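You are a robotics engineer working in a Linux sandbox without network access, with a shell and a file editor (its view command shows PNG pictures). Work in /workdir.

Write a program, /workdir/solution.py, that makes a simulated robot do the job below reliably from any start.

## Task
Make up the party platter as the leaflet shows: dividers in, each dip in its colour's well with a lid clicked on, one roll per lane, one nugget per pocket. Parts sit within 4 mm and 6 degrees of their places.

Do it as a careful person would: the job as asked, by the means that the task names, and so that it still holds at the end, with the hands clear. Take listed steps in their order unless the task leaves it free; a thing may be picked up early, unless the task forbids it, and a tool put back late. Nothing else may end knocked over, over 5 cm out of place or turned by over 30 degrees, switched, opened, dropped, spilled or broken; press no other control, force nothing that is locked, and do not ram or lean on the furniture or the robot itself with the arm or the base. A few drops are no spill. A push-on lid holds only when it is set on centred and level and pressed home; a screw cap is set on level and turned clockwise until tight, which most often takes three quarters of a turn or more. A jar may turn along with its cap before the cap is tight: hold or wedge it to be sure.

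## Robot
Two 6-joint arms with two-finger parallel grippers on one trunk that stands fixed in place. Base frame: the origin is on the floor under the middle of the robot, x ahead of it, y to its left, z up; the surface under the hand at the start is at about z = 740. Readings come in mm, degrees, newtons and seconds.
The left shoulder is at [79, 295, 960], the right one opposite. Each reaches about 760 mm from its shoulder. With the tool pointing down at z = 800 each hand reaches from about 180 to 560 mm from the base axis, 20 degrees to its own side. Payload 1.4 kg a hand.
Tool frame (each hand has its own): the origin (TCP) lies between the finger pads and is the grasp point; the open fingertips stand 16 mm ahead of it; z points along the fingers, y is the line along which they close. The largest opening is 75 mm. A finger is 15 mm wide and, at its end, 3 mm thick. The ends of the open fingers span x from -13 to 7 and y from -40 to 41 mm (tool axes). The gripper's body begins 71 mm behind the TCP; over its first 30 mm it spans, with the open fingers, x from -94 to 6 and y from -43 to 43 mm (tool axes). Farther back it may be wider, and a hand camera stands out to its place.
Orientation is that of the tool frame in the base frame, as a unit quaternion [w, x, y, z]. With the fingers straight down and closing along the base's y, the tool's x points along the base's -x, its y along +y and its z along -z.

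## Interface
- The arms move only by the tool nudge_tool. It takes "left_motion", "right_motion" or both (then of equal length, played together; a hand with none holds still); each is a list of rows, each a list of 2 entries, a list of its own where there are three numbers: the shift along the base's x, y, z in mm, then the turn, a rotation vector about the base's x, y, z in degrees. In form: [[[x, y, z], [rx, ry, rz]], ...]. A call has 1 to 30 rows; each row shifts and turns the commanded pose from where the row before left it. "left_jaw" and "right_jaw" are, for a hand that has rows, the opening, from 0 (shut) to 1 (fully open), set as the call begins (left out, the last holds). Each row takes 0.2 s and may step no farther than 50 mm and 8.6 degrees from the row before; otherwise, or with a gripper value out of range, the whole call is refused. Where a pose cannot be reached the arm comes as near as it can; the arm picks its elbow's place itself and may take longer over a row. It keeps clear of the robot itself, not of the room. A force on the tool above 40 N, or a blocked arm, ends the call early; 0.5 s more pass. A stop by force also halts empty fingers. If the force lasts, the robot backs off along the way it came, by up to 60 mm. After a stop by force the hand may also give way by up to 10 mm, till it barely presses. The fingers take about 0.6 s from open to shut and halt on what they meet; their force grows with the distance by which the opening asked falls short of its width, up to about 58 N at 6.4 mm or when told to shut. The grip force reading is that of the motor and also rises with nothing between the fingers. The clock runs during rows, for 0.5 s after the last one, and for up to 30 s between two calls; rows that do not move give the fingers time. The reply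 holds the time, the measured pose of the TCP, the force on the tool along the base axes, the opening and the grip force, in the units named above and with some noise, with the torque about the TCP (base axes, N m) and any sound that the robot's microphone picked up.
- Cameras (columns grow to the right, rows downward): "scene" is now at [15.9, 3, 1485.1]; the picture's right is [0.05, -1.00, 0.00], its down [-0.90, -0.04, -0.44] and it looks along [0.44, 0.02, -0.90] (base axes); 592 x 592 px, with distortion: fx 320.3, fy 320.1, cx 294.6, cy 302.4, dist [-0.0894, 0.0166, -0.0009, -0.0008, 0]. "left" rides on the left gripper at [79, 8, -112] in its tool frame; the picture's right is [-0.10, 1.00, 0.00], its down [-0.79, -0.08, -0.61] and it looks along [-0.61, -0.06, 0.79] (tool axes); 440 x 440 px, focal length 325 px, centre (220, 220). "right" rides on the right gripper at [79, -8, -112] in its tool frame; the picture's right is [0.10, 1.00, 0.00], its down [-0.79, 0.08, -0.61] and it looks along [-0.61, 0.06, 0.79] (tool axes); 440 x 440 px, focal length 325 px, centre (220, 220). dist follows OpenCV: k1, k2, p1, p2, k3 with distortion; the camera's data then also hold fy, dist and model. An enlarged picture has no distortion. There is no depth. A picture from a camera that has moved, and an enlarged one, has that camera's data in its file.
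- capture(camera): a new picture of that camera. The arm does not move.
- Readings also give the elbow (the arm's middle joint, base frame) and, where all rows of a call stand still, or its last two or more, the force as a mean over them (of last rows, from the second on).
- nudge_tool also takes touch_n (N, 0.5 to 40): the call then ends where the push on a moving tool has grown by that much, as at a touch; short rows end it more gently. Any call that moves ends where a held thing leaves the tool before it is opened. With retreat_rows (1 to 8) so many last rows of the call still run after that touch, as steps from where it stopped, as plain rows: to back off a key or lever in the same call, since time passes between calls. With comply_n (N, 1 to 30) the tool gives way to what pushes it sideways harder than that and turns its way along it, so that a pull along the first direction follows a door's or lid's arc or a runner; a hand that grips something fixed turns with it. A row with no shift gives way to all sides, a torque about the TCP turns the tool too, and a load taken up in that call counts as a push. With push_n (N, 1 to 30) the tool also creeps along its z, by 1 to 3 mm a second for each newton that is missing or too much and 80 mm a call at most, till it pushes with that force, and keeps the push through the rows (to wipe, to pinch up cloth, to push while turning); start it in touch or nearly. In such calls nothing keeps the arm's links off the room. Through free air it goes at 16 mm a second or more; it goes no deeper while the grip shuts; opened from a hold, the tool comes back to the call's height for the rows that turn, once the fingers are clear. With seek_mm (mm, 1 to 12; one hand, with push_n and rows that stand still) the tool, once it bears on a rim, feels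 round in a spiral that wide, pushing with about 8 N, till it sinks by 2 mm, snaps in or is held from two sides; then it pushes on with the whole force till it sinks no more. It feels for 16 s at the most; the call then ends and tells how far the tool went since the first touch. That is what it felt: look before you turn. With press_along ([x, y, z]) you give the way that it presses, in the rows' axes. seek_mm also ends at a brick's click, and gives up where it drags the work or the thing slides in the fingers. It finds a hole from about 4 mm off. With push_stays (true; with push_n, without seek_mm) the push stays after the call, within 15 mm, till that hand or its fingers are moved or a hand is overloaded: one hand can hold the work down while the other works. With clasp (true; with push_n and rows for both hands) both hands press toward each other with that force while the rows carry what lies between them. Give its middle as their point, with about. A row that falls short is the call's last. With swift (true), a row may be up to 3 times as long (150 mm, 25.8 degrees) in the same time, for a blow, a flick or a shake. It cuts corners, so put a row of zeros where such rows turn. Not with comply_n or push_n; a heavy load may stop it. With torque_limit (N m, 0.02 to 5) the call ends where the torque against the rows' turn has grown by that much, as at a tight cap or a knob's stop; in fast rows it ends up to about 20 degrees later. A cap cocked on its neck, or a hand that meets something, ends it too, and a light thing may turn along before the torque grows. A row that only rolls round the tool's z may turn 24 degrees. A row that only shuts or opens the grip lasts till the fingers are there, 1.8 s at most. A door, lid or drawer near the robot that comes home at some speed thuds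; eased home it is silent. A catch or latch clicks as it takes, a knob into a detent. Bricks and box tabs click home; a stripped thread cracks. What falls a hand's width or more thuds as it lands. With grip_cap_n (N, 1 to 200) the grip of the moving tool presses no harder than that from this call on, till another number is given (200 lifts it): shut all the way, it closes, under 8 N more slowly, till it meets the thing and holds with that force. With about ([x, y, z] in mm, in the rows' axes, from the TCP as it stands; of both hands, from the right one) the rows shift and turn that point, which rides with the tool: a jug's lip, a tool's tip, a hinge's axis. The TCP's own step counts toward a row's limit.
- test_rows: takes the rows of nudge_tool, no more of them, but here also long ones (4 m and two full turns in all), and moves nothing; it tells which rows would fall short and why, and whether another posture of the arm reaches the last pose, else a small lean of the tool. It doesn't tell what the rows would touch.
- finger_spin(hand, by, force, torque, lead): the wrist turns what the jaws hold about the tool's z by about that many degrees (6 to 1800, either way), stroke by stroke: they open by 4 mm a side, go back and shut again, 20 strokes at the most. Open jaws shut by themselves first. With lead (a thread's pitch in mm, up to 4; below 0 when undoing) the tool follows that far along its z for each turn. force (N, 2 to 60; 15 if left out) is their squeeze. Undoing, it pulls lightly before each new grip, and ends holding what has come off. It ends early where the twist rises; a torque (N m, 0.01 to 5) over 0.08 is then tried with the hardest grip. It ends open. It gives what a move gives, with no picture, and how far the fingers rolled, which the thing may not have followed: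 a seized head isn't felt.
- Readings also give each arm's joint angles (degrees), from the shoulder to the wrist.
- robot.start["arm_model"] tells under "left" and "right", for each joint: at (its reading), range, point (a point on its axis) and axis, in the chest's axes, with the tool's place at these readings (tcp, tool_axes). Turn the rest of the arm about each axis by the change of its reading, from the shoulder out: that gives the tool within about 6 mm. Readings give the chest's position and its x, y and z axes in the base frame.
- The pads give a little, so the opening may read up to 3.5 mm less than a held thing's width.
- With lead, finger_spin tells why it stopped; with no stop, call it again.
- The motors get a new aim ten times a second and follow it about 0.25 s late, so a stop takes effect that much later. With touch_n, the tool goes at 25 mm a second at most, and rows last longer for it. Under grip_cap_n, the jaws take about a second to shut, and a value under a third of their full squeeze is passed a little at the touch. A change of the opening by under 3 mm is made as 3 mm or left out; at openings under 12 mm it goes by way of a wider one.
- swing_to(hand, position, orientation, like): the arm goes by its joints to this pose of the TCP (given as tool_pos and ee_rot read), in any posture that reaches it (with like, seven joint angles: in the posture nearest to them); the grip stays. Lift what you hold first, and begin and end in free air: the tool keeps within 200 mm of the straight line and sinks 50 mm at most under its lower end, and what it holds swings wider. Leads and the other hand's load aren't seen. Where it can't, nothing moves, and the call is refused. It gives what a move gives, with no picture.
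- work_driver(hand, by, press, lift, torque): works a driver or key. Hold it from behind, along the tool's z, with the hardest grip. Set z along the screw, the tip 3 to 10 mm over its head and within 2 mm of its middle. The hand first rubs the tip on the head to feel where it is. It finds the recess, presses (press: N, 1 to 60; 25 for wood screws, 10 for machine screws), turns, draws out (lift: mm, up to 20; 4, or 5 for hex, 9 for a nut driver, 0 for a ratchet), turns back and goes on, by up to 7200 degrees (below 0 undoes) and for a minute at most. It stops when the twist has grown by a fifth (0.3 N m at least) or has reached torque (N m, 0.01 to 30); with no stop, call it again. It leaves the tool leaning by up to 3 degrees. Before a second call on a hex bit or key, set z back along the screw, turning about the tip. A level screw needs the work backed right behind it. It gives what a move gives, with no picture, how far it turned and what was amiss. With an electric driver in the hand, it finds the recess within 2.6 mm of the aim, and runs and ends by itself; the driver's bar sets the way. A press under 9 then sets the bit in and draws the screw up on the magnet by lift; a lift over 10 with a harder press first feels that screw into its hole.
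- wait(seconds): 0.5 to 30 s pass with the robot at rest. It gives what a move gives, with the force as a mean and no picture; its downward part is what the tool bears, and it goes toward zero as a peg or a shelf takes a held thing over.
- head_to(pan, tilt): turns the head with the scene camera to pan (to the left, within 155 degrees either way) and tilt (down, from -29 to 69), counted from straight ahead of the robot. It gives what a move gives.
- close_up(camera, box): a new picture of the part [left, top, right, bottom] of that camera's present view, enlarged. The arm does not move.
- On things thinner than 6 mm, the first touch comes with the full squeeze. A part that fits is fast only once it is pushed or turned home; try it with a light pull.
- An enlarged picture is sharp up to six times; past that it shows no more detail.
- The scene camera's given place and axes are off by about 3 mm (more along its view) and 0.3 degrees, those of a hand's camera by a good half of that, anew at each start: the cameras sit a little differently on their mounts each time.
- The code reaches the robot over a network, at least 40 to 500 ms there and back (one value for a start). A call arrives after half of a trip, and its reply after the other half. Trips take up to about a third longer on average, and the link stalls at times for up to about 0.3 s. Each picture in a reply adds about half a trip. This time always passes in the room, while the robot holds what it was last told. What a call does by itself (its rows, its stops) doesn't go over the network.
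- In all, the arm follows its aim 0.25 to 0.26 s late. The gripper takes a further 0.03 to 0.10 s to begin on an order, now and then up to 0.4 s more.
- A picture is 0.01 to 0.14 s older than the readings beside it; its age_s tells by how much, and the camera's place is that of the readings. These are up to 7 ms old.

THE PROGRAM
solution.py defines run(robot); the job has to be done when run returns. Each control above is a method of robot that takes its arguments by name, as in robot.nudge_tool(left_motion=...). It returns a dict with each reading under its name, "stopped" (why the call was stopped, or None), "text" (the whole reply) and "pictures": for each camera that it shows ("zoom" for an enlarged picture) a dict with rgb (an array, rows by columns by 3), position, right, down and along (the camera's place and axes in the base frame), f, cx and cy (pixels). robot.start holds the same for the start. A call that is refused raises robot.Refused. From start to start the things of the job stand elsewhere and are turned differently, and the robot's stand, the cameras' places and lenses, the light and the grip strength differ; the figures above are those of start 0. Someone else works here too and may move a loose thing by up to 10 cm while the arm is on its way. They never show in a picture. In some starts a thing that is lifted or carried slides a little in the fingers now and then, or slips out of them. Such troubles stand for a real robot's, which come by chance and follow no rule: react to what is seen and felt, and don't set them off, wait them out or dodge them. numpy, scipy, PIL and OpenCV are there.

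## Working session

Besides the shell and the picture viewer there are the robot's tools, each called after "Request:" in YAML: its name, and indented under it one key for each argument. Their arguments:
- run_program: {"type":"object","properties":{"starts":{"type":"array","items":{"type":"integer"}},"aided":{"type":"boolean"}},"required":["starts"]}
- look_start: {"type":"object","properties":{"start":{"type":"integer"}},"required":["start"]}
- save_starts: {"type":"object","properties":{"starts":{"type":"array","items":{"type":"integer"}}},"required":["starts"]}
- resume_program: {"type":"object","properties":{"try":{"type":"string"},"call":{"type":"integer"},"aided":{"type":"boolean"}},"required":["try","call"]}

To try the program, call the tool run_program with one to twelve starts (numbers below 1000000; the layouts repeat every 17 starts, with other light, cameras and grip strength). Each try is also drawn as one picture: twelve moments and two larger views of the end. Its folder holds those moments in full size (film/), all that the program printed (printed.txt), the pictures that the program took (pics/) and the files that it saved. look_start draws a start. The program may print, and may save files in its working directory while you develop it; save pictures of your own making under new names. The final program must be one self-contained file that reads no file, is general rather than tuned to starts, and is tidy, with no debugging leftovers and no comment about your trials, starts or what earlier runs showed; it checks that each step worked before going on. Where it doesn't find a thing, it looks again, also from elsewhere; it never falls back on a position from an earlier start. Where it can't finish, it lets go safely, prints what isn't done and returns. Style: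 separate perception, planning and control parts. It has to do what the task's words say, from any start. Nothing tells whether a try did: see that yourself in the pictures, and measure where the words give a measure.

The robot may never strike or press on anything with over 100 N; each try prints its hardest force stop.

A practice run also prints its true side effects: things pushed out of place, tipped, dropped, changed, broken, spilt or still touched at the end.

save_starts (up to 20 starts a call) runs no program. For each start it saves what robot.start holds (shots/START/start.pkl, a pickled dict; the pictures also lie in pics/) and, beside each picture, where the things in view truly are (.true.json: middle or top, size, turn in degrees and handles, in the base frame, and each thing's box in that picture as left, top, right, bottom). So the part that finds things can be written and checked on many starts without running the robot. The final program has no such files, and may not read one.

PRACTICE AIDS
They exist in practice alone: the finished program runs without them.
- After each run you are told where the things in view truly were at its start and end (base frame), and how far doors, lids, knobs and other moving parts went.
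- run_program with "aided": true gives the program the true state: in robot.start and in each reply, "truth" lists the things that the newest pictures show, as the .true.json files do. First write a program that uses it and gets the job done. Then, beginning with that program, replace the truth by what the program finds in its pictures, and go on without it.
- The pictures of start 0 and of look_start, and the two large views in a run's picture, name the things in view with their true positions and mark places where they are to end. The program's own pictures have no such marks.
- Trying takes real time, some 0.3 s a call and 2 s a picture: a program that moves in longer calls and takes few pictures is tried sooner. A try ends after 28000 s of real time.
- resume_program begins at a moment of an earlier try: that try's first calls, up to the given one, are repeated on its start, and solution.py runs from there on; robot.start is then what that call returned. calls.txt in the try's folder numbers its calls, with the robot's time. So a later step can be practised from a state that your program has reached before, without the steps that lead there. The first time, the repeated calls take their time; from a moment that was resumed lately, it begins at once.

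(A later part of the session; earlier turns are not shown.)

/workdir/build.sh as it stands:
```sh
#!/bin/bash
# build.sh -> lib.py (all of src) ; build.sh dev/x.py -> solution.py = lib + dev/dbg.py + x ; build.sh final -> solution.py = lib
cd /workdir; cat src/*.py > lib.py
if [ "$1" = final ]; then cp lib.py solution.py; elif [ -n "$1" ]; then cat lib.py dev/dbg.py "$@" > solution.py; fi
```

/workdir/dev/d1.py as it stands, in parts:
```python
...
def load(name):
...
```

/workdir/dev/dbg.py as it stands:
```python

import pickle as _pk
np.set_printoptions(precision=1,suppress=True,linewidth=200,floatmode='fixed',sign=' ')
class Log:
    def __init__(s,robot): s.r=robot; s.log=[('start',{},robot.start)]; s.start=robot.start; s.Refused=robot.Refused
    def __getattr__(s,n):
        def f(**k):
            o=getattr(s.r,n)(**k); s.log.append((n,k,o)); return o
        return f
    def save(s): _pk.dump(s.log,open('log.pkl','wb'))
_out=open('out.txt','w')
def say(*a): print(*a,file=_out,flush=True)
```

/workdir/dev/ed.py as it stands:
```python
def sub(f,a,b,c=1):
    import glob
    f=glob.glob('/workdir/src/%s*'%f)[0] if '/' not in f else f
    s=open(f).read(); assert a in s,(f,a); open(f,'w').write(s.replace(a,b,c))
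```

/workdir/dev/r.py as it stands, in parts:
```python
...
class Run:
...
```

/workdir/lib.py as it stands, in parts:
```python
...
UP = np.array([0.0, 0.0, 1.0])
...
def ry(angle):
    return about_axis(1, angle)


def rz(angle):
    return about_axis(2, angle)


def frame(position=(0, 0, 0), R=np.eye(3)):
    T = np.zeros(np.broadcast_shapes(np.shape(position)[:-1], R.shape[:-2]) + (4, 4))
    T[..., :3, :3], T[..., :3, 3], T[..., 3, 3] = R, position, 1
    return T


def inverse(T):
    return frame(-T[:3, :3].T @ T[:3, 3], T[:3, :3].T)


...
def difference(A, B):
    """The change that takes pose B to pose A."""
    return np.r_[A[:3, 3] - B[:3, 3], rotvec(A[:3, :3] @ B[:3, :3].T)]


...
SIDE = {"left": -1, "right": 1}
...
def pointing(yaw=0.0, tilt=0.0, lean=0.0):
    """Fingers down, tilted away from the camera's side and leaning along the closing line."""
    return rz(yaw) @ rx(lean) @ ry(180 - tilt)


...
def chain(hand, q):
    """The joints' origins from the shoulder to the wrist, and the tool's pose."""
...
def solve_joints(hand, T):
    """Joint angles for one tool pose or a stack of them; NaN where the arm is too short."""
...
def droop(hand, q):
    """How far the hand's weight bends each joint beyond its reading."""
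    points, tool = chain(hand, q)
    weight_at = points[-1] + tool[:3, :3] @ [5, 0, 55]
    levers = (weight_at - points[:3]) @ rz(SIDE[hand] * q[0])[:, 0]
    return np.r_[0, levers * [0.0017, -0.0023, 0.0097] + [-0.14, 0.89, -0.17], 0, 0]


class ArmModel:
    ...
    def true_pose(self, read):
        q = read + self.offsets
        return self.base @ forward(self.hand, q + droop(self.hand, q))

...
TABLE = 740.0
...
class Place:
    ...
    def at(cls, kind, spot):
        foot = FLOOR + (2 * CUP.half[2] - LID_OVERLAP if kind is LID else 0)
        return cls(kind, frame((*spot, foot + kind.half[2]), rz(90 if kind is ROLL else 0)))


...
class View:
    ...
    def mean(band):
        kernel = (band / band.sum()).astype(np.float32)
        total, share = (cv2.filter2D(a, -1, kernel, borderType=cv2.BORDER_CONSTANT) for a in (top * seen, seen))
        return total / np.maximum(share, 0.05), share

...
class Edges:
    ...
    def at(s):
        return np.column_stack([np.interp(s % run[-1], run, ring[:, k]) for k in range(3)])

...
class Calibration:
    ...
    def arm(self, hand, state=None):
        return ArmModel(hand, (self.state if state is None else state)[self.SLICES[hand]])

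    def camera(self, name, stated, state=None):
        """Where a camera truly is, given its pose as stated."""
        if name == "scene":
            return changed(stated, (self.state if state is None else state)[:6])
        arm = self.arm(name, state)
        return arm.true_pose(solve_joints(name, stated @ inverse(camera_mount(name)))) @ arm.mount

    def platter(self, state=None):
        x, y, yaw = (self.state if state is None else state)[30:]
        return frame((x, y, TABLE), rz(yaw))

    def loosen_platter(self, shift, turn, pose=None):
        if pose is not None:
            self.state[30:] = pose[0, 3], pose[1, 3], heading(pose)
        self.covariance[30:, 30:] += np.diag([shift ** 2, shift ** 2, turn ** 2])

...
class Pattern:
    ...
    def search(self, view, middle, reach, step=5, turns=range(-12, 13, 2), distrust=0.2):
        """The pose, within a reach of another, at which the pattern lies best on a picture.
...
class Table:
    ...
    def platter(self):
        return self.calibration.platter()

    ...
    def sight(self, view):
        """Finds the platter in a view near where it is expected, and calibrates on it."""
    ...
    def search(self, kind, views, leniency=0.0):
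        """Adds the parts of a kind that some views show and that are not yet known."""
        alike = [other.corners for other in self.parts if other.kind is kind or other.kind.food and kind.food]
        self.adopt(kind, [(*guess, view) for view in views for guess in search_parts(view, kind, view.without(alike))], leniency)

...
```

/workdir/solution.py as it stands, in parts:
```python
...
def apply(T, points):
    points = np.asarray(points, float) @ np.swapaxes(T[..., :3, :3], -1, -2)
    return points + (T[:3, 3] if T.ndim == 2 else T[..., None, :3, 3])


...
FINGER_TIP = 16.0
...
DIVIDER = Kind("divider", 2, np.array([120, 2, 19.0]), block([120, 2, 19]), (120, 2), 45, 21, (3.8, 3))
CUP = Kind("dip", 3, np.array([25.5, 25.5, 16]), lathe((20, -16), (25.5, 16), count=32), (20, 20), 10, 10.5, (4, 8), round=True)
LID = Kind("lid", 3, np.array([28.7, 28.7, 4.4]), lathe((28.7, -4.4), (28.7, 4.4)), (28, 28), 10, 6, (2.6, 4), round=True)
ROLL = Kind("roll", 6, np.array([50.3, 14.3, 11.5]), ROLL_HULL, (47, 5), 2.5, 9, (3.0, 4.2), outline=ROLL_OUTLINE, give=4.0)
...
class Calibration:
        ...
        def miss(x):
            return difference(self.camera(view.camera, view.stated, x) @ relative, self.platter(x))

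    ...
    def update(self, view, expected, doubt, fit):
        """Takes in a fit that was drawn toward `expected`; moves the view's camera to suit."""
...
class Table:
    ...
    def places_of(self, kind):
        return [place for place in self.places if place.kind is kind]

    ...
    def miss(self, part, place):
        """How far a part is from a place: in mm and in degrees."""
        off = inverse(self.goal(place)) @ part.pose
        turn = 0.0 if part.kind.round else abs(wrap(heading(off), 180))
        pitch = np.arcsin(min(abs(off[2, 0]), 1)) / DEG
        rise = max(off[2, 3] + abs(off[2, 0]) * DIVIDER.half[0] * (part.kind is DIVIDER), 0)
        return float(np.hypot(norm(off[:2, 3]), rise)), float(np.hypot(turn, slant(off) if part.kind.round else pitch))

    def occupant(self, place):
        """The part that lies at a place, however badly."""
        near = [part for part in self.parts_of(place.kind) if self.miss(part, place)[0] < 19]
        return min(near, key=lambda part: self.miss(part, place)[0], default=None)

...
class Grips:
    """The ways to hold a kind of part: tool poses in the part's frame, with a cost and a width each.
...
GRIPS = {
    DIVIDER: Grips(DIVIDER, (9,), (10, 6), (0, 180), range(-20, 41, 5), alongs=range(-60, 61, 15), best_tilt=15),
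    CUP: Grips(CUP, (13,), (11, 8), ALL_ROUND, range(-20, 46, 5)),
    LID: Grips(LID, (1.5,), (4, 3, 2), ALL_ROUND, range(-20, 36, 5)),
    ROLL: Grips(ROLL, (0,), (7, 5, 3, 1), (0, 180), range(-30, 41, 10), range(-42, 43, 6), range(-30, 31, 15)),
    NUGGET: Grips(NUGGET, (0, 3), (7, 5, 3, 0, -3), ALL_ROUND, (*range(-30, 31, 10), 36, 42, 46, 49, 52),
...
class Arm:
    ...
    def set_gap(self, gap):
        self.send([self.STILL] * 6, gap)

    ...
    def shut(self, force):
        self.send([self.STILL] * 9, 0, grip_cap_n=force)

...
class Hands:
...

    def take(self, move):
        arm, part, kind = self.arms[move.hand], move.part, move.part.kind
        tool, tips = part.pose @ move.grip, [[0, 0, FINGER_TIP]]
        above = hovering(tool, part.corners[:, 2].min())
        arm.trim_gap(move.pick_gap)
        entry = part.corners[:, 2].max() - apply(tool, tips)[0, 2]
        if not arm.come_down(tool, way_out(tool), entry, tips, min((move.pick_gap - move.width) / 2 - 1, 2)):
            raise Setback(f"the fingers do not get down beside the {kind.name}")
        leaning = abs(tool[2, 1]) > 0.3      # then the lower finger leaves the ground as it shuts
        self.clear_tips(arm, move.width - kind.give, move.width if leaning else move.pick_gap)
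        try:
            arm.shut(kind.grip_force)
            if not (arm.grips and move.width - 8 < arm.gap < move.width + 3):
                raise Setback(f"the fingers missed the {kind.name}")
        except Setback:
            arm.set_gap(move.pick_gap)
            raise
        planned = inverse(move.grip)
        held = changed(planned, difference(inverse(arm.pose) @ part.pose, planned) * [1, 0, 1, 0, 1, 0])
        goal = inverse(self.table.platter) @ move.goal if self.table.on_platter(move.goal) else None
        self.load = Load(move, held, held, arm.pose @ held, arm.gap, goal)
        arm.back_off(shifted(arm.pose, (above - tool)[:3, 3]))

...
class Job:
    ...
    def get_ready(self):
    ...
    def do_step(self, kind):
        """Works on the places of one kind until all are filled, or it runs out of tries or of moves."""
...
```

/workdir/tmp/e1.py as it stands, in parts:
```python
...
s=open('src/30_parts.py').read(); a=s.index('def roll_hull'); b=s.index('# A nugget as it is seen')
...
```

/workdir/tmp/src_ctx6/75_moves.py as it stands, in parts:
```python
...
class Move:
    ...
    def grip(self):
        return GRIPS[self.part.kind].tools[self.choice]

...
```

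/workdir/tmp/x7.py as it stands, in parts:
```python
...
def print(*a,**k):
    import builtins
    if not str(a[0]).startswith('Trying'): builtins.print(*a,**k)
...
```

```bash
cd /workdir/dev; cat w.py | head -20; ls -d ../runs/03[5-9]* ../runs/044* | wc -l; cat > t22.py <<'E'
from r import *
import lib,glob,re
old=lib.droop
def new(hand,q):
    points,tool=chain(hand,q); R=rz(SIDE[hand]*q[0])
    axes=[R[:,1]]*3+[SIDE[hand]*(R@ry(q[1:4].sum()))[:,0]]
    levers=(np.cross(UP,points[-1]+tool[:3,:3]@[2,0,55]-points)*axes).sum(1)
    return np.r_[0,levers*[0.0017,-0.0023,0.004,0.008]+np.tanh(levers/8)*[0,0,0.16,0.08]+[-0.14,0.89,-0.27,0],0]
def replay(R,upto,d):
    lib.droop=d
    ns=[n for n in sorted(R.views) if n<=upto]; c=None; inn=[]; shots={}
    for n,m in zip(ns,ns[1:]):
        T,v,arms=R.at(n); s0,s1=R.views[n][2],R.views[m][2]
        if abs(s0[:30]-s1[:30]).max()==0: continue
        if c is None: c=T.calibration
        if abs(c.state[30:32]-s1[30:32]).max()>6: c.loosen_platter(10,3,frame((*s1[30:32],TABLE),rz(s1[32])))
        elif n>40: c.loosen_platter(.2,.05)
        T.calibration=c; v.pose=c.camera(v.camera,v.stated); before=v.pose; P=T.platter
        if T.sight(v) and v.camera!='scene' and n>40: inn.append(difference(inverse(v.pose)@T.platter,inverse(before)@P))
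    return c,np.array(inn)
out=[]
for name in sorted(glob.glob('/workdir/runs/0%s*'%sys.argv[1])):
    R=Run(name.split('/')[-1]); res=[]
    for d in (old,new):
        c,inn=replay(R,10**6,d)
        tools=[]
        for h in SIDE:
            for x,y,t in ((400,0,0),(400,0,20),(400,-330*SIDE[h],0),(550,-330*SIDE[h],25)):
                lib.droop=d; tools.append(inverse(c.platter())@c.arm(h).true_pose(solve_joints(h,frame((x,y,770),pointing(0,t)))))
        res.append((tools,c.state,inn))
    diff=np.array([difference(b,a) for a,b in zip(res[0][0],res[1][0])])
    print(name[-12:],len(inn),[np.sqrt((r[2]**2).mean(0)).round(2).tolist() for r in res],diff[:,2].round(1).tolist(),flush=True)
    out.append((diff,res))
pickle.dump(out,open('/workdir/tmp/replay%s.pkl'%sys.argv[1],'wb'))
E
timeout 575 python3 t22.py 44 > ../tmp/a.txt & timeout 575 python3 t22.py 39 > ../tmp/b.txt; wait; cat ../tmp/a.txt ../tmp/b.txt
```

```text
import sys; sys.path[:0]=['dev','.']
from lib import *; import pickle,time
from PIL import Image
np.set_printoptions(precision=1,suppress=True,linewidth=200,floatmode='fixed',sign=' ')
KINDS={k.name:k for k,_ in LEAFLET_STEPS}
def world(k):
    st,boards,leaflet,parts,hues=pickle.load(open('/workdir/tmp/W.pkl','rb'))[k]
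    c=Calibration(); c.state=st.copy(); T=Table(c); T.boards,T.leaflet=boards,leaflet
    T.parts=[Part(KINDS[n],p,h) for n,p,h in parts]
    for p,h in zip(T.places,hues): p.hue=h
    return T
def plan_view(T,s=0.45,label=''):
    im=np.full((int(720*s),int(1200*s),3),235,np.uint8)
    def px(P): P=np.asarray(P); return np.c_[(600-P[:,1])*s,(820-P[:,0])*s].astype(np.float32)
    def poly(P,c,f=True):
        h=cv2.convexHull(px(P)).round().astype(np.int32)
        cv2.fillPoly(im,[h],c) if f else cv2.polylines(im,[h],True,c,1)
    for b in T.boards: poly(apply(b,block([*BOARD_HALF,0])),(215,200,190))
    poly(apply(T.leaflet,LEAFLET),(255,255,255)); poly(box(PLATE_LOW,PLATE_HIGH),(90,90,90))
    poly(apply(T.platter,block([*PLATTER_HALF,0])),(40,40,40))
56
044_start200 59 [[0.83, 0.74, 0.5, 0.09, 0.1, 0.09], [0.79, 0.75, 0.45, 0.09, 0.09, 0.08]] [0.2, 0.1, 0.2, 0.3, -0.3, -0.3, -0.2, -0.1]
044_start201 38 [[0.68, 0.47, 0.36, 0.07, 0.08, 0.08], [0.72, 0.51, 0.47, 0.08, 0.08, 0.08]] [-0.1, -0.1, -0.2, -0.0, 0.0, 0.1, 0.1, 0.2]
044_start202 54 [[0.91, 0.79, 0.46, 0.11, 0.11, 0.09], [0.89, 0.69, 0.44, 0.11, 0.09, 0.11]] [0.2, 0.3, 0.3, 0.4, -0.1, -0.1, -0.1, -0.0]
044_start203 39 [[0.68, 0.72, 0.49, 0.07, 0.08, 0.09], [0.61, 0.79, 0.44, 0.08, 0.08, 0.07]] [-0.1, -0.0, 0.0, 0.2, 0.1, 0.1, 0.1, 0.2]
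044_start204 51 [[0.67, 0.69, 0.54, 0.09, 0.09, 0.09], [0.62, 0.7, 0.48, 0.08, 0.08, 0.09]] [0.2, 0.2, 0.2, 0.3, -0.0, -0.1, -0.0, 0.1]
044_start205 54 [[0.76, 0.65, 0.46, 0.09, 0.1, 0.08], [0.68, 0.66, 0.41, 0.09, 0.09, 0.08]] [-0.1, -0.2, -0.1, 0.0, 0.0, 0.0, -0.0, 0.1]
044_start206 41 [[0.61, 0.74, 0.47, 0.1, 0.09, 0.09], [0.6, 0.71, 0.48, 0.09, 0.08, 0.09]] [0.4, 0.3, 0.3, 0.5, -0.0, -0.1, -0.1, 0.0]
044_start207 45 [[0.72, 0.82, 0.48, 0.09, 0.1, 0.09], [0.7, 0.86, 0.44, 0.09, 0.1, 0.1]] [0.1, 0.1, 0.1, 0.3, -0.3, -0.4, -0.4, -0.3]
044_start208 47 [[0.8, 0.68, 0.37, 0.08, 0.09, 0.08], [0.75, 0.54, 0.39, 0.06, 0.08, 0.08]] [0.5, 0.6, 0.5, 0.8, 0.2, 0.2, 0.2, 0.4]
039_start146 46 [[0.69, 0.69, 0.39, 0.09, 0.09, 0.08], [0.68, 0.67, 0.46, 0.09, 0.09, 0.07]] [-0.2, -0.2, -0.1, -0.0, -0.3, -0.3, -0.2, -0.1]
039_start153 51 [[0.58, 0.64, 0.58, 0.08, 0.08, 0.08], [0.58, 0.64, 0.55, 0.08, 0.08, 0.09]] [0.4, 0.4, 0.3, 0.5, 0.0, 0.0, 0.0, 0.2]
039_start155 53 [[0.8, 0.61, 0.52, 0.11, 0.12, 0.09], [0.78, 0.52, 0.52, 0.08, 0.11, 0.08]] [0.6, 0.5, 0.5, 0.6, 0.0, -0.1, -0.0, 0.1]
039_start156 49 [[0.74, 0.75, 0.47, 0.08, 0.1, 0.08], [0.72, 0.81, 0.43, 0.09, 0.1, 0.08]] [0.1, 0.1, 0.1, 0.3, -0.3, -0.3, -0.3, -0.2]
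039_start158 50 [[0.62, 0.73, 0.45, 0.08, 0.08, 0.08], [0.64, 0.69, 0.44, 0.07, 0.09, 0.07]] [0.3, 0.3, 0.3, 0.5, 0.1, 0.1, 0.0, 0.2]
039_start160 66 [[0.83, 0.74, 0.56, 0.11, 0.11, 0.09], [0.71, 0.6, 0.48, 0.09, 0.09, 0.08]] [0.5, 0.4, 0.5, 0.6, -0.0, -0.1, -0.1, 0.0]
039_start161 51 [[0.65, 0.64, 0.55, 0.08, 0.1, 0.08], [0.65, 0.59, 0.54, 0.07, 0.09, 0.07]] [0.1, 0.1, 0.0, 0.2, 0.3, 0.2, 0.2, 0.4]
039_start162 54 [[0.72, 0.67, 0.42, 0.1, 0.09, 0.1], [0.59, 0.59, 0.43, 0.09, 0.08, 0.09]] [0.0, -0.0, -0.1, 0.1, -0.3, -0.4, -0.3, -0.2]
039_start163 54 [[0.9, 0.65, 0.48, 0.09, 0.12, 0.09], [0.79, 0.6, 0.47, 0.08, 0.1, 0.07]] [-0.2, -0.1, -0.1, 0.1, -0.2, -0.2, -0.1, -0.1]
039_start165 54 [[0.77, 0.56, 0.57, 0.09, 0.1, 0.1], [0.78, 0.49, 0.5, 0.08, 0.08, 0.1]] [0.1, 0.1, 0.2, 0.3, 0.1, 0.1, 0.0, 0.2]Traceback (most recent call last):
  File "/workdir/dev/t22.py", line 23, in <module>
    R=Run(name.split('/')[-1]); res=[]
  File "/workdir/dev/r.py", line 8, in __init__
    s.log=pickle.load(open(d+'/log.pkl','rb')); s.dev=pickle.load(open(d+'/dev.pkl','rb')); s.views={v[0]:v for v in s.dev['views']}
                      ~~~~^^^^^^^^^^^^^^^^^^^
FileNotFoundError: [Errno 2] No such file or directory: '/workdir/runs/039_start168/log.pkl'
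```

```bash
cd /workdir && python3 - <<'E'
import sys; sys.path[:0]=['dev']
from ed import *
sub('20','''    """How far the hand's weight bends each joint beyond its reading."""
    points, tool = chain(hand, q)
    weight_at = points[-1] + tool[:3, :3] @ [5, 0, 55]
    levers = (weight_at - points[:3]) @ rz(SIDE[hand] * q[0])[:, 0]
    return np.r_[0, levers * [0.0017, -0.0023, 0.0097] + [-0.14, 0.89, -0.17], 0, 0]
''','''    """How far the hand's weight bends each joint beyond its reading; it also takes up the play in the wrist."""
    points, tool = chain(hand, q)
    R = rz(SIDE[hand] * q[0])
    axes = [R[:, 1]] * 3 + [SIDE[hand] * (R @ ry(q[1:4].sum()))[:, 0]]
    levers = (np.cross(UP, points[-1] + tool[:3, :3] @ [2, 0, 55] - points) * axes).sum(1)
    bend = levers * [0.0017, -0.0023, 0.004, 0.008] + [-0.14, 0.89, -0.27, 0]
    return np.r_[0, bend + np.tanh(levers / 8) * [0, 0, 0.16, 0.08], 0]
''')
E
./build.sh; cd dev; python3 t16.py | head -8; python3 - <<'E'
import glob,re,numpy as np
rows=[]
for f in sorted(glob.glob('/workdir/runs/03[5-9]*/out.txt')+glob.glob('/workdir/runs/044*/out.txt')):
    for b in re.split(r'\n(?=#\d+ t\d+ MOVE)',open(f).read()):
        m=re.match(r'#(\d+) t\d+ MOVE . roll',b); s=re.search(r'shut ([\d.]+) ([\d.]+)',b)
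        if m and s: rows.append((float(s.group(1)),float(s.group(2))))
r=np.array(rows)
for g in np.arange(20,29,.5):
    k=(r[:,0]>=g)&(r[:,0]<g+.5)
    if k.any(): print(g,k.sum(),np.percentile(r[k,1],[0,10,50,90,100]).round(1))
E
grep -l -i "crush\|dent" ../runs/*/printed.txt | head; ls ../runs/044_start200
```

```text
310
0 8 soft 189 slips 5 force [1.1 2.1 4.1] pitch [0.3 1.3 2.6]
0 8 firm 99 slips 0 force [1.5 5.2 7. ] pitch [0.3 1.7 2.5]
8 22 soft 6 slips 1 force [1.3  2.05 2.4 ] pitch [0.6 1.  1.1]
8 22 firm 10 slips 0 force [2.4  4.95 6.7 ] pitch [0.4 1.9 2.4]
22 40 soft 5 slips 1 force [1.8 3.1 3.9] pitch [0.2 0.8 1.1]
22 40 firm 1 slips 0 force [3.1 3.1 3.1] pitch [1.8 1.8 1.8]
('035_start62', 309, 0, 0, 0, 44, 23.0, 6.2, False, False, np.float64(0.1), np.float64(0.7))
20.0 1 [2.4 2.4 2.4 2.4 2.4]
20.5 1 [6.2 6.2 6.2 6.2 6.2]
21.0 1 [6.7 6.7 6.7 6.7 6.7]
21.5 1 [6.3 6.3 6.3 6.3 6.3]
22.0 3 [1.6 1.8 2.5 4.3 4.8]
22.5 17 [1.7 4.8 5.7 6.9 7. ]
23.0 51 [2.  4.7 5.2 6.1 6.6]
23.5 29 [4.3 4.7 5.1 5.6 6.3]
24.0 23 [1.5 3.  3.5 3.9 4.1]
24.5 12 [2.4 2.9 3.2 3.7 4.1]
25.0 32 [1.4 1.6 2.2 2.6 3.7]
25.5 85 [1.3 1.7 2.1 2.4 2.8]
26.0 52 [1.1 1.4 1.8 2.3 2.4]
calls.txt
dev.pkl
film
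film.png
log.pkl
out.txt
pics
printed.txt
solution.pyException ignored on flushing sys.stdout:
BrokenPipeError: [Errno 32] Broken pipe
```

```bash
cd /workdir; head -40 dev/x8.py dev/x9.py dev/x10.py | cut -c1-220; cat dev/slips2.py | head -20
```

```text
==> dev/x8.py <==
import glob,numpy as np,collections
ex=collections.defaultdict(list)
for d in sorted(glob.glob('/workdir/runs/031_*')):
    rolls=collections.defaultdict(list)
    for l in open(d+'/out.txt'):
        p=l.split()
        if 'R' in p[:2]:
            p=p[p.index('R'):]
            rolls[p[1]].append((p[3],float(p[4]),[float(x) for x in p[5:]]))
    for r,seq in rolls.items():
        n=0
        for w,g,v in seq:
            gap=v[-3]; n+=1
            ex[w].append((g,gap,v[-2],v[0]))
            if gap<21.4: break
        print(d[-7:],r,n,len(seq),w,g,v)
for w,v in sorted(ex.items()):
    v=np.array(v); print(w,len(v),(v[:,1]<21.4).sum(),np.percentile(v[:,1],[0,1,5,25,50,75,95,100]).round(1), np.percentile(v[:,2],[0,5,25,50,75,95,100]).round(1))

==> dev/x9.py <==
import glob,sys,pickle,numpy as np
for run in sys.argv[1:]:
  for d in sorted(glob.glob('/workdir/runs/%s*'%run)):
    L=pickle.load(open(d+'/log.pkl','rb')); last={}; t=0; out=[]
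    for i,(name,k,o) in enumerate(L):
        if not isinstance(o,dict): continue
        if name=='nudge_tool' and k.get('grip_cap_n') in (4,1.6,2.5):
            h='left' if 'left_motion' in k else 'right'
            nxt=[x[2] for x in L[i+1:i+9] if isinstance(x[2],dict) and x[0]=='nudge_tool' and h+'_jaw' not in x[1]][:3]
            out.append('%.1fs %.0f>%.1f/%.1f>%s'%(o['t']-t,last[h],o[h+'_finger_gap'],o[h+'_finger_force'],','.join('%.1f'%x[h+'_finger_gap'] for x in nxt)))
        t=o.get('t',t)
        for h in('left','right'):
            if h+'_finger_gap' in o: last[h]=o[h+'_finger_gap']
    print(d[-7:],' | '.join(out))

==> dev/x10.py <==
def run(robot):
    robot=_S['log']=Log(robot)
    try:
        job=Job(robot); job.get_ready(); T=job.table; H=job.hands
        def tr(tag):
            L=_S['log'].log; t=next((o['truth'] for _,_,o in L[::-1] if isinstance(o,dict) and o.get('truth') and any('roll' in x['name'] for x in o['truth'])),[])
            say(tag,[(x['centre'],x['yaw'],x['tilt']) for x in t if 'roll' in x['name'] and x['centre'][2]<757])
        spots=sorted([p.centre.copy() for p in T.parts_of(ROLL) if T.board_beside(ROLL,p.pose)],key=lambda c:-c[0]); tr('TRUTH')
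        for spot,place in zip(spots[:1],T.places_of(ROLL)[1::2]):
            for _ in range(5):
                if job.seated(place): break
                try:
                    p=min(T.parts_of(ROLL),key=lambda p:norm(p.centre-spot)); others=[q for q in T.parts_of(ROLL) if q is not p]
                    suits=T.suits; T.suits=lambda part,pl: suits(part,pl) and (part not in others or pl is not place)
                    try: m=Planner(T).fill(place)
                    finally: del T.suits
                    if not m: say('no move'); break
                    if H.approach(m,.2) and Planner(T).still_possible(m):
                        job.carry_out(m); spot=m.goal[:3,3]
                        if not m.width: job.cameras.close_up(spot+block([80,80,0])); tr('TRUTH')
                except Setback as e: job.recover(e)
        H.leave()
    except Exception: say(_tb.format_exc())
    finally:
        robot.save(); _pk.dump({'lag':_S['lag'],'views':_S.get('views'),'world':(T.boards,T.leaflet,T.clips,[p.hue for p in T.places])},open('dev.pkl','wb'))
import glob,sys,re,collections
C=collections.defaultdict(lambda:[0,0])
for d in sorted(glob.glob('/workdir/runs/02[0-8]*')+glob.glob('/workdir/runs/03[3-9]*')+glob.glob('/workdir/runs/04*')):
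    m=None
    try: f=open(d+'/out.txt')
    except: continue
    for l in f:
        if 'MOVE' in l: m=re.search(r'MOVE (\w) (\w+).* y(\S+) t(\S+) l(\S+) a(\S+) g(\d+)/(\d+)/(\d+)',l); new=1
        if not m or m[2]!='nugget' or m[7]=='0': continue
        key=('lean',abs(int(m[5])),'skew',abs((int(m[3])+90)%180-90)//30*30,'tilt>40' if int(m[4])>40 else '')
        if new and (l.startswith('  down') and 'JAM' not in l): C[key][0]+=1; new=0
        if 'SETBACK' in l and ('left the tool' in l or 'slipped' in l or 'missed' in l): C[key][1]+=1
for k in sorted(C): print(k,C[k])
```

```bash
cd /workdir && python3 - <<'E'
import glob,re,collections
C=collections.Counter(); S=collections.defaultdict(list)
for f in sorted(glob.glob('runs/0[23]*/out.txt')+glob.glob('runs/044*/out.txt')):
    for b in re.split(r'\n(?=#\d+ t\d+ MOVE)',open(f).read()):
        m=re.match(r'#(\d+) t\d+ MOVE . (\w+)',b); s=re.search(r'shut ([\d.]+) ([\d.]+)',b)
        if not(m and s): continue
        k=m.group(2); 
        if k=='roll': k+=' soft' if float(s.group(1))>24.2 else ' firm'
        C[k]+=1
        z=re.search(r'#(\d+) SETBACK.*(left the tool|slipped)',b)
        if z: S[k].append((f.split('/')[1],int(z.group(1))-int(m.group(1)),s.group(1),s.group(2)))
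for k in C: print(k,C[k],len(S[k]),S[k])
E
```

```text
divider 194 0 []
dip 294 3 [('025_start1', 13, '49.6', '9.8'), ('038_start86', 12, '49.6', '10.4'), ('039_start155', 15, '49.7', '12.1')]
lid 281 1 [('028_start44', 16, '56.4', '12.0')]
roll firm 320 5 [('028_start24', 15, '22.8', '4.4'), ('028_start24', 20, '24.0', '4.1'), ('034_start59', 12, '22.1', '1.0'), ('034_start59', 12, '22.2', '0.4'), ('034_start59', 12, '22.3', '0.9')]
roll soft 433 15 [('028_start24', 18, '24.7', '3.3'), ('033_start39', 14, '25.5', '1.4'), ('034_start58', 12, '25.6', '2.0'), ('034_start58', 20, '25.6', '2.5'), ('034_start58', 13, '25.8', '1.3'), ('034_start58', 11, '26.2', '1.5'), ('034_start59', 13, '25.1', '1.9'), ('034_start59', 12, '26.4', '1.2'), ('038_start90', 14, '25.9', '2.4'), ('038_start98', 13, '26.2', '1.5'), ('039_start161', 14, '26.0', '1.7'), ('039_start168', 12, '26.0', '1.9'), ('039_start86', 13, '26.1', '1.8'), ('044_start200', 14, '25.3', '1.8'), ('044_start208', 13, '25.7', '2.2')]
nugget 972 6 [('025_start5', 14, '42.0', '4.5'), ('025_start6', 17, '43.7', '2.9'), ('027_start27', 12, '37.7', '4.6'), ('028_start39', 12, '46.5', '8.3'), ('033_start36', 11, '28.5', '4.4'), ('044_start205', 13, '36.4', '6.3')]
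```

```bash
cd /workdir && cat dev/x7.py | cut -c1-240; python3 dev/x8.py | tail -45 | cut -c1-170; ls runs | grep "^03[0-3]"
```

```text
def run(robot):
    robot=_S['log']=Log(robot)
    try:
        job=Job(robot); job.get_ready(); T=job.table; H=job.hands
        used=[]; rng=np.random.default_rng(int(abs(T.platter[0,3])*100))
        for k in range(3):
            P=Planner(T); best=None
            for p in T.parts_of(NUGGET):
                if p in used: continue
                for sgn in (1,-1):
                    goal,_=T.on_edge(NUGGET,p.pose,sgn*62)
                    m=P.direct(p,p.pose,goal,25)
                    if m and m.width>45: m.cost+=3*(sgn<0)*(k<2)+3*(sgn>0)*(k==2)
                    if m and m.width>45 and (not best or m.cost<best.cost): best=m
            if not best: break
            used.append(best.part)
            try:
                H.approach(best,.2); Planner(T).still_possible(best); H.take(best); H.put(best.goal); H.check_put(best)
                say('STOOD',slant(best.part.pose))
            except Setback as e: say('setback',e); H.check_load(); H.leave()
        job.search_closely(job.survey())
        say('SLANTS',[(p.centre.round(),round(slant(p.pose))) for p in T.parts_of(NUGGET)])
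        job.do_step(NUGGET); job.do_step(ROLL)
        H.leave(); job.report()
    except Exception: say(_tb.format_exc())
    finally:
        robot.save(); _pk.dump({'lag':_S['lag'],'views':_S.get('views'),'world':(T.boards,T.leaflet,T.clips,[p.hue for p in T.places])},open('dev.pkl','wb'))
start24 1 44 150 1>3 38.9 [27.0, 1.2, 0.0, 19.2, 5.8, 0.0]
start24 2 9 150 1>3 37.7 [26.2, 2.2, 0.0, 17.3, 13.5, 0.0]
start24 3 14 74 1>3 37.7 [25.0, 0.9, 0.0, 20.7, 7.0, 0.0]
start24 4 11 124 1>3 39.8 [26.9, 1.2, 0.0, 20.2, 1.1, 0.0]
start24 5 30 118 1.5 34.9 [17.7, 18.2, 0.0]
start24 6 25 58 1>3 36.4 [24.8, 1.9, 0.0, 20.7, 7.4, 0.0]
start35 1 17 150 1>3 39.9 [27.0, 1.0, 0.0, 20.5, 19.6, 0.0]
start35 2 23 79 1 33.1 [19.4, 8.1, 0.0]
start35 3 58 130 1>3 35.0 [25.1, 1.9, 0.0, 20.5, 6.6, 0.0]
start35 4 54 86 4 36.5 [21.3, 7.4, 0.0]
start35 6 10 87 1>3 36.9 [27.0, 0.6, 0.0, 20.5, 7.3, 0.0]
start36 1 19 44 1.5 36.5 [19.8, 4.4, 0.0]
start36 2 23 150 1>3 37.1 [27.2, 1.0, 0.0, 20.5, 8.5, 0.0]
start36 3 98 150 1>3 36.8 [25.0, 1.5, 0.0, 20.8, 5.6, 0.0]
start36 5 44 150 1>3 34.9 [25.9, 0.5, 0.0, 20.8, 3.8, 0.0]
start36 6 17 58 4 39.0 [21.1, 7.9, 0.0]
start44 1 32 150 4 36.3 [21.3, 8.2, 0.0]
start44 3 47 115 4 39.3 [21.3, 7.7, 0.0]
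start44 4 18 89 4 35.7 [21.3, 6.8, 0.0]
start44 5 70 150 4 36.3 [19.5, 5.9, 0.0]
start44 6 13 150 1>3 39.3 [26.4, 1.4, 0.0, 20.7, 5.4, 0.0]
start50 1 24 150 1>3 37.0 [27.1, 0.8, 0.0, 20.6, 3.2, 0.0]
start50 2 15 150 1>3 33.8 [24.9, 1.8, 0.0, 19.5, 13.0, 0.0]
start50 3 57 150 1>3 33.3 [21.9, 10.7, 0.0, 21.3, 5.3, 0.0]
start50 4 39 150 1>3 38.4 [25.6, 1.4, 0.0, 18.3, 1.7, 0.0]
start50 5 14 90 1>3 32.9 [25.9, 0.6, 0.0, 19.6, 17.6, 0.0]
start50 6 38 150 1>3 40.2 [24.4, 1.3, 0.0, 21.0, 7.0, 0.0]
1 160 1 [19.4 22.5 23.  24.6 25.8 26.4 27.2 27.4] [0.4 0.6 1.2 1.7 3.1 4.3 8.1]
1.5 205 2 [17.7 21.9 22.8 24.  24.8 25.9 26.7 27. ] [ 0.7  1.1  1.6  2.8  4.   4.9 18.2]
1>3 149 18 [17.3 18.7 20.5 22.2 23.4 24.  25.1 25.9] [ 1.1  2.1  3.6  4.5  6.5  7.6 19.6]
2 172 0 [21.8 21.9 22.5 23.4 24.1 25.7 26.3 26.6] [1.1 1.4 1.9 3.7 4.7 6.1 7.1]
4 177 6 [19.5 21.3 21.6 22.5 23.4 24.6 25.1 25.6] [2.2 2.6 3.1 5.2 6.2 7.5 8.3]
030_start24
030_start35
030_start44
031_start24
031_start35
031_start36
031_start44
031_start50
032_start24
032_start35
033_start24
033_start35
033_start36
033_start39
033_start44
033_start51
```

```bash
cd /workdir && python3 - <<'E'
import glob,re,collections
for f in sorted(glob.glob('runs/03[3-9]*/out.txt')+glob.glob('runs/044*/out.txt')):
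    for b in re.split(r'\n(?=#\d+ t\d+ MOVE)',open(f).read()):
        m=re.match(r'#(\d+) t\d+ MOVE (. roll.* a(\S+) g\S+)',b); s=re.search(r'shut ([\d.]+) ([\d.]+)',b)
        if not(m and s): continue
        z=re.search(r'#(\d+) SETBACK.*(left the tool|slipped)',b)
        if abs(int(m.group(3)))>8 or z: print(f.split('/')[1],int(f.split('/')[1].split('start')[1])%17 if f.split('/')[1].split('start')[1].isdigit() else '',m.group(2),s.group(1),s.group(2),'SLIP' if z else '')
E
```

```text
033_start35 1 l roll(592,433)->(309,91) c4.1 y0 t30 l0 a-20 g28/44/33 25.1 3.1 
033_start39 5 l roll(279,151)->(278,154) c2.4 y180 t0 l0 a-14 g28/38/37 25.5 1.4 SLIP
033_start44 10 l roll(616,492)->(400,250)* c7.9 y0 t40 l-6 a-22 g28/43/37 26.4 1.8 
034_start54 3 r roll(347,28)->(346,31) c2.7 y0 t0 l0 a14 g28/38/33 26.2 1.4 
034_start54 3 l roll(307,29)->(306,32) c4.2 y180 t0 l0 a-14 g28/35/33 24.7 3.3 
034_start55 4 l roll(186,434)->(213,121) c6.7 y0 t-20 l6 a18 g28/43/33 24.5 3.2 
034_start57 6 l roll(182,419)->(253,156) c5.4 y0 t-10 l0 a32 g28/44/33 24.4 3.5 
034_start58 7 l roll(361,51)->(363,54) c4.7 y180 t-10 l0 a-17 g28/35/33 25.6 2.0 SLIP
034_start58 7 l roll(482,50)->(481,53) c3.8 y180 t10 l0 a2 g28/38/33 25.6 2.5 SLIP
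034_start58 7 l roll(359,43)->(363,54) c11.4 y180 t0 l-12 a30 g28/34/33 25.8 1.3 SLIP
034_start58 7 l roll(359,46)->(363,54) c11.6 y180 t0 l-12 a30 g28/34/33 26.2 1.5 SLIP
034_start58 7 l roll(361,48)->(362,54) c5.4 y180 t0 l-6 a15 g28/34/33 26.4 1.3 
034_start59 8 l roll(374,486)->(341,139) c2.9 y0 t0 l-6 a0 g28/43/33 22.1 1.0 SLIP
034_start59 8 l roll(582,425)->(301,139) c8.2 y180 t0 l0 a-14 g28/44/33 0.0 17.4 
034_start59 8 l roll(583,424)->(301,139) c8.6 y180 t-10 l0 a-17 g28/35/33 25.1 1.9 SLIP
034_start59 8 l roll(342,141)->(341,139) c2.2 y0 t0 l0 a0 g28/38/37 22.2 0.4 SLIP
034_start59 8 l roll(342,142)->(341,139) c2.8 y180 t0 l0 a-14 g28/38/37 22.3 0.9 SLIP
034_start59 8 l roll(583,408)->(301,139) c6.9 y180 t0 l6 a15 g28/34/33 25.3 1.9 
034_start59 8 l roll(302,136)->(301,139) c4.4 y180 t0 l0 a-14 g28/38/33 26.4 1.2 SLIP
034_start59 8 l roll(301,136)->(301,139) c4.7 y180 t0 l0 a15 g28/35/33 26.3 1.7 
034_start59 8 l roll(301,136)->(301,139) c4.7 y180 t0 l0 a15 g28/35/33 26.5 1.4 
034_start59 8 l roll(383,139)->(380,139) c5.0 y180 t0 l0 a-14 g28/35/33 24.3 3.7 
035_start64 13 l roll(568,484)->(316,125) c8.1 y180 t0 l12 a30 g28/37/33 24.1 3.1 
035_start65 14 l roll(327,210)->(322,210) c8.6 y180 t0 l12 a-14 g28/34/33 20.2 2.4 
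035_start66 15 l roll(589,304)->(351,39) c3.4 y180 t0 l6 a-14 g28/43/33 25.7 2.2 
035_start67 16 l roll(174,452)->(273,133) c2.6 y0 t0 l0 a14 g28/44/33 25.8 2.4 
035_start76 8 l roll(580,424)->(300,139) c7.0 y180 t0 l6 a15 g28/34/33 22.3 2.5 
038_start85 0 l roll(191,397)->(250,89) c7.7 y0 t-20 l6 a34 g28/43/33 24.4 3.9 
038_start89 4 l roll(187,434)->(214,122) c6.6 y0 t-20 l6 a18 g28/43/33 23.5 5.2 
038_start90 5 l roll(238,428)->(319,154) c1.4 y0 t0 l0 a0 g28/44/33 25.9 2.4 SLIP
038_start91 6 l roll(181,419)->(253,155) c5.7 y0 t0 l6 a30 g28/43/33 24.4 3.1 
038_start98 13 l roll(405,421)->(395,127) c1.2 y0 t0 l0 a0 g28/44/33 26.2 1.5 SLIP
038_start98 13 l roll(566,485)->(316,126) c8.9 y180 t-10 l6 a27 g28/43/33 25.0 3.7 
039_start146 10 l roll(357,405)->(509,139) c1.7 y0 t0 l0 a14 g28/44/33 25.8 1.3 
039_start158 5 l roll(176,470)->(239,153) c2.5 y0 t-10 l0 a17 g28/44/33 25.6 1.9 
039_start160 7 l roll(624,332)->(366,53) c5.1 y180 t40 l0 a22 g28/44/33 26.0 2.1 
039_start161 8 l roll(493,467)->(380,139) c1.4 y0 t0 l0 a0 g28/44/33 26.0 1.7 SLIP
039_start168 15 l roll(356,305)->(509,39) c2.0 y0 t-10 l0 a2 g28/44/33 26.0 1.9 SLIP
039_start168 15 l roll(530,300)->(509,39) c3.0 y0 t0 l0 a14 g28/44/33 25.7 1.7 
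039_start86 1 l roll(515,376)->(389,91) c1.0 y180 t0 l0 a0 g28/44/33 26.1 1.8 SLIP
044_start200 13 l roll(567,485)->(316,126) c8.7 y0 t0 l-12 a30 g28/43/33 25.3 1.8 SLIP
044_start200 13 l roll(438,120)->(434,128) c10.7 y180 t10 l6 a17 g28/34/33 23.0 3.9 
044_start200 13 l roll(437,121)->(434,128) c9.7 y180 t0 l-6 a-14 g28/34/33 21.4 6.7 
044_start203 16 l roll(173,453)->(273,133) c2.6 y0 t0 l0 a14 g28/44/33 23.5 4.9 
044_start207 3 l roll(197,299)->(350,275)* c7.5 y0 t20 l12 a-19 g28/43/37 22.8 5.6 
044_start208 4 l roll(253,124)->(252,123) c3.7 y180 t0 l6 a15 g28/37/37 23.3 4.9 
044_start208 4 l roll(187,435)->(213,122) c5.1 y0 t-20 l6 a19 g28/43/33 25.7 2.2 SLIP
044_start208 4 l roll(188,443)->(213,122) c5.0 y0 t-10 l6 a17 g28/43/33 23.1 5.0 
```

```bash
cd /workdir && cat > dev/t23.py <<'E'
import glob,sys,pickle,numpy as np,collections,os
rows=[]
for d in sorted(glob.glob('/workdir/runs/03[0-9]*')+glob.glob('/workdir/runs/044*')):
    if not os.path.exists(d+'/log.pkl'): continue
    try: L=pickle.load(open(d+'/log.pkl','rb'))
    except Exception: continue
    last={}
    for i,(name,k,o) in enumerate(L):
        if not isinstance(o,dict): continue
        if name=='nudge_tool' and 0<k.get('grip_cap_n',0)<=4:
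            h='left' if 'left_motion' in k else 'right'
            if k.get(h+'_jaw')==0 and last[h]>30: rows.append((int(d.split('/')[-1][:3]),k['grip_cap_n'],last[h],o[h+'_finger_gap'],o[h+'_finger_force']))
        for h in('left','right'):
            if h+'_finger_gap' in o: last[h]=o[h+'_finger_gap']
np.save('/workdir/tmp/rollgrips.npy',np.array(rows))
E
python3 dev/t23.py; python3 - <<'E'
import numpy as np
r=np.load('/workdir/tmp/rollgrips.npy'); r=r[r[:,3]>10]
for cap in np.unique(r[:,1]):
    x=r[r[:,1]==cap]; print('cap',cap,len(x),np.unique(x[:,0]))
    if len(x)<100: continue
    ph=(x[:,2]-24)%3+24
    for p in np.arange(24,27,.5):
        k=(ph>=p)&(ph<p+.5)
        if k.sum(): print('  ',p,k.sum(),'gap',np.percentile(x[k,3],[0,10,50,90,100]).round(1),'F',np.percentile(x[k,4],[0,10,50,90,100]).round(1))
E
```

```text
cap 1.6 142 [33. 34.]
   25.0 7 gap [24.  24.1 24.2 25.7 25.8] F [1.3 1.7 3.5 4.  4.1]
   25.5 55 gap [17.1 24.3 24.6 26.2 26.4] F [ 1.   1.4  2.9  4.  14.4]
   26.0 72 gap [15.6 24.6 25.9 26.5 26.7] F [0.4 1.1 1.8 3.3 4. ]
   26.5 8 gap [25.  25.1 26.  26.7 27. ] F [1.4 1.6 1.9 3.1 3.1]
cap 2.5 295 [35. 36. 37. 38. 39. 44.]
   25.0 6 gap [21.6 22.1 24.1 24.5 24.8] F [2.4 2.8 3.9 5.6 6.3]
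   25.5 120 gap [18.6 22.9 25.2 26.2 26.3] F [1.3 1.7 2.4 5.4 6.4]
   26.0 140 gap [17.3 23.2 25.1 25.9 26.2] F [1.1 1.7 2.6 5.7 7. ]
   26.5 29 gap [23.4 23.6 25.9 26.  26.2] F [1.1 1.6 2.  4.9 5.1]
```

```bash
cd /workdir && python3 - <<'E'
import sys; sys.path[:0]=['dev']
from ed import *
sub('85','''        try:
            arm.shut(kind.grip_force)
            if not (arm.grips''','''        try:
            self.grip(arm, move)
            if not (arm.grips''')
sub('85','''    def take(self, move):
''','''    def grip(self, arm, move):
        """Shuts the fingers. A soft part that is held off its middle would swing out of too light a grip."""
        kind = move.part.kind
        arm.shut(kind.grip_force)
        if kind.give and abs(apply(move.grip, [0, 0, FINGER_TIP - 5])[0]) > 8:
            for more in (0.3, 0.6):
                if arm.gap > 2 * kind.half[1] - kind.give + 0.3:
                    arm.set_gap(move.pick_gap)
                    arm.shut(kind.grip_force + more)

    def take(self, move):
''')
E
cat > dev/x15.py <<'E'

GRIPS[ROLL]=Grips(ROLL,(0,),(7,5,3,1),(0,180),range(-30,41,10),range(-42,43,6),(-30,-15,15,30))
GRIPS[ROLL].costs-=(GRIPS[ROLL].tools[:,0,3]/17.6)**2*0.9; GRIPS[ROLL].costs=np.maximum(GRIPS[ROLL].costs,0)
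def _work(s):
    s.get_ready(); s.steps_behind.update((DIVIDER,CUP,LID)); s.do_step(ROLL)
Job.work=_work
def _rp2(s):
    T=s.table; print('rolls',[np.round(T.miss(T.occupant(pl),pl),1).tolist() if T.occupant(pl) else None for pl in T.places_of(ROLL)])
Job.report=_rp2
E
./build.sh dev/trace.py dev/x15.py; python3 -c "
import solution as s
print(s.apply(s.frame((1,2,3)),[0,0,11]))"
```

```text
[  1.0   2.0  14.0]
```

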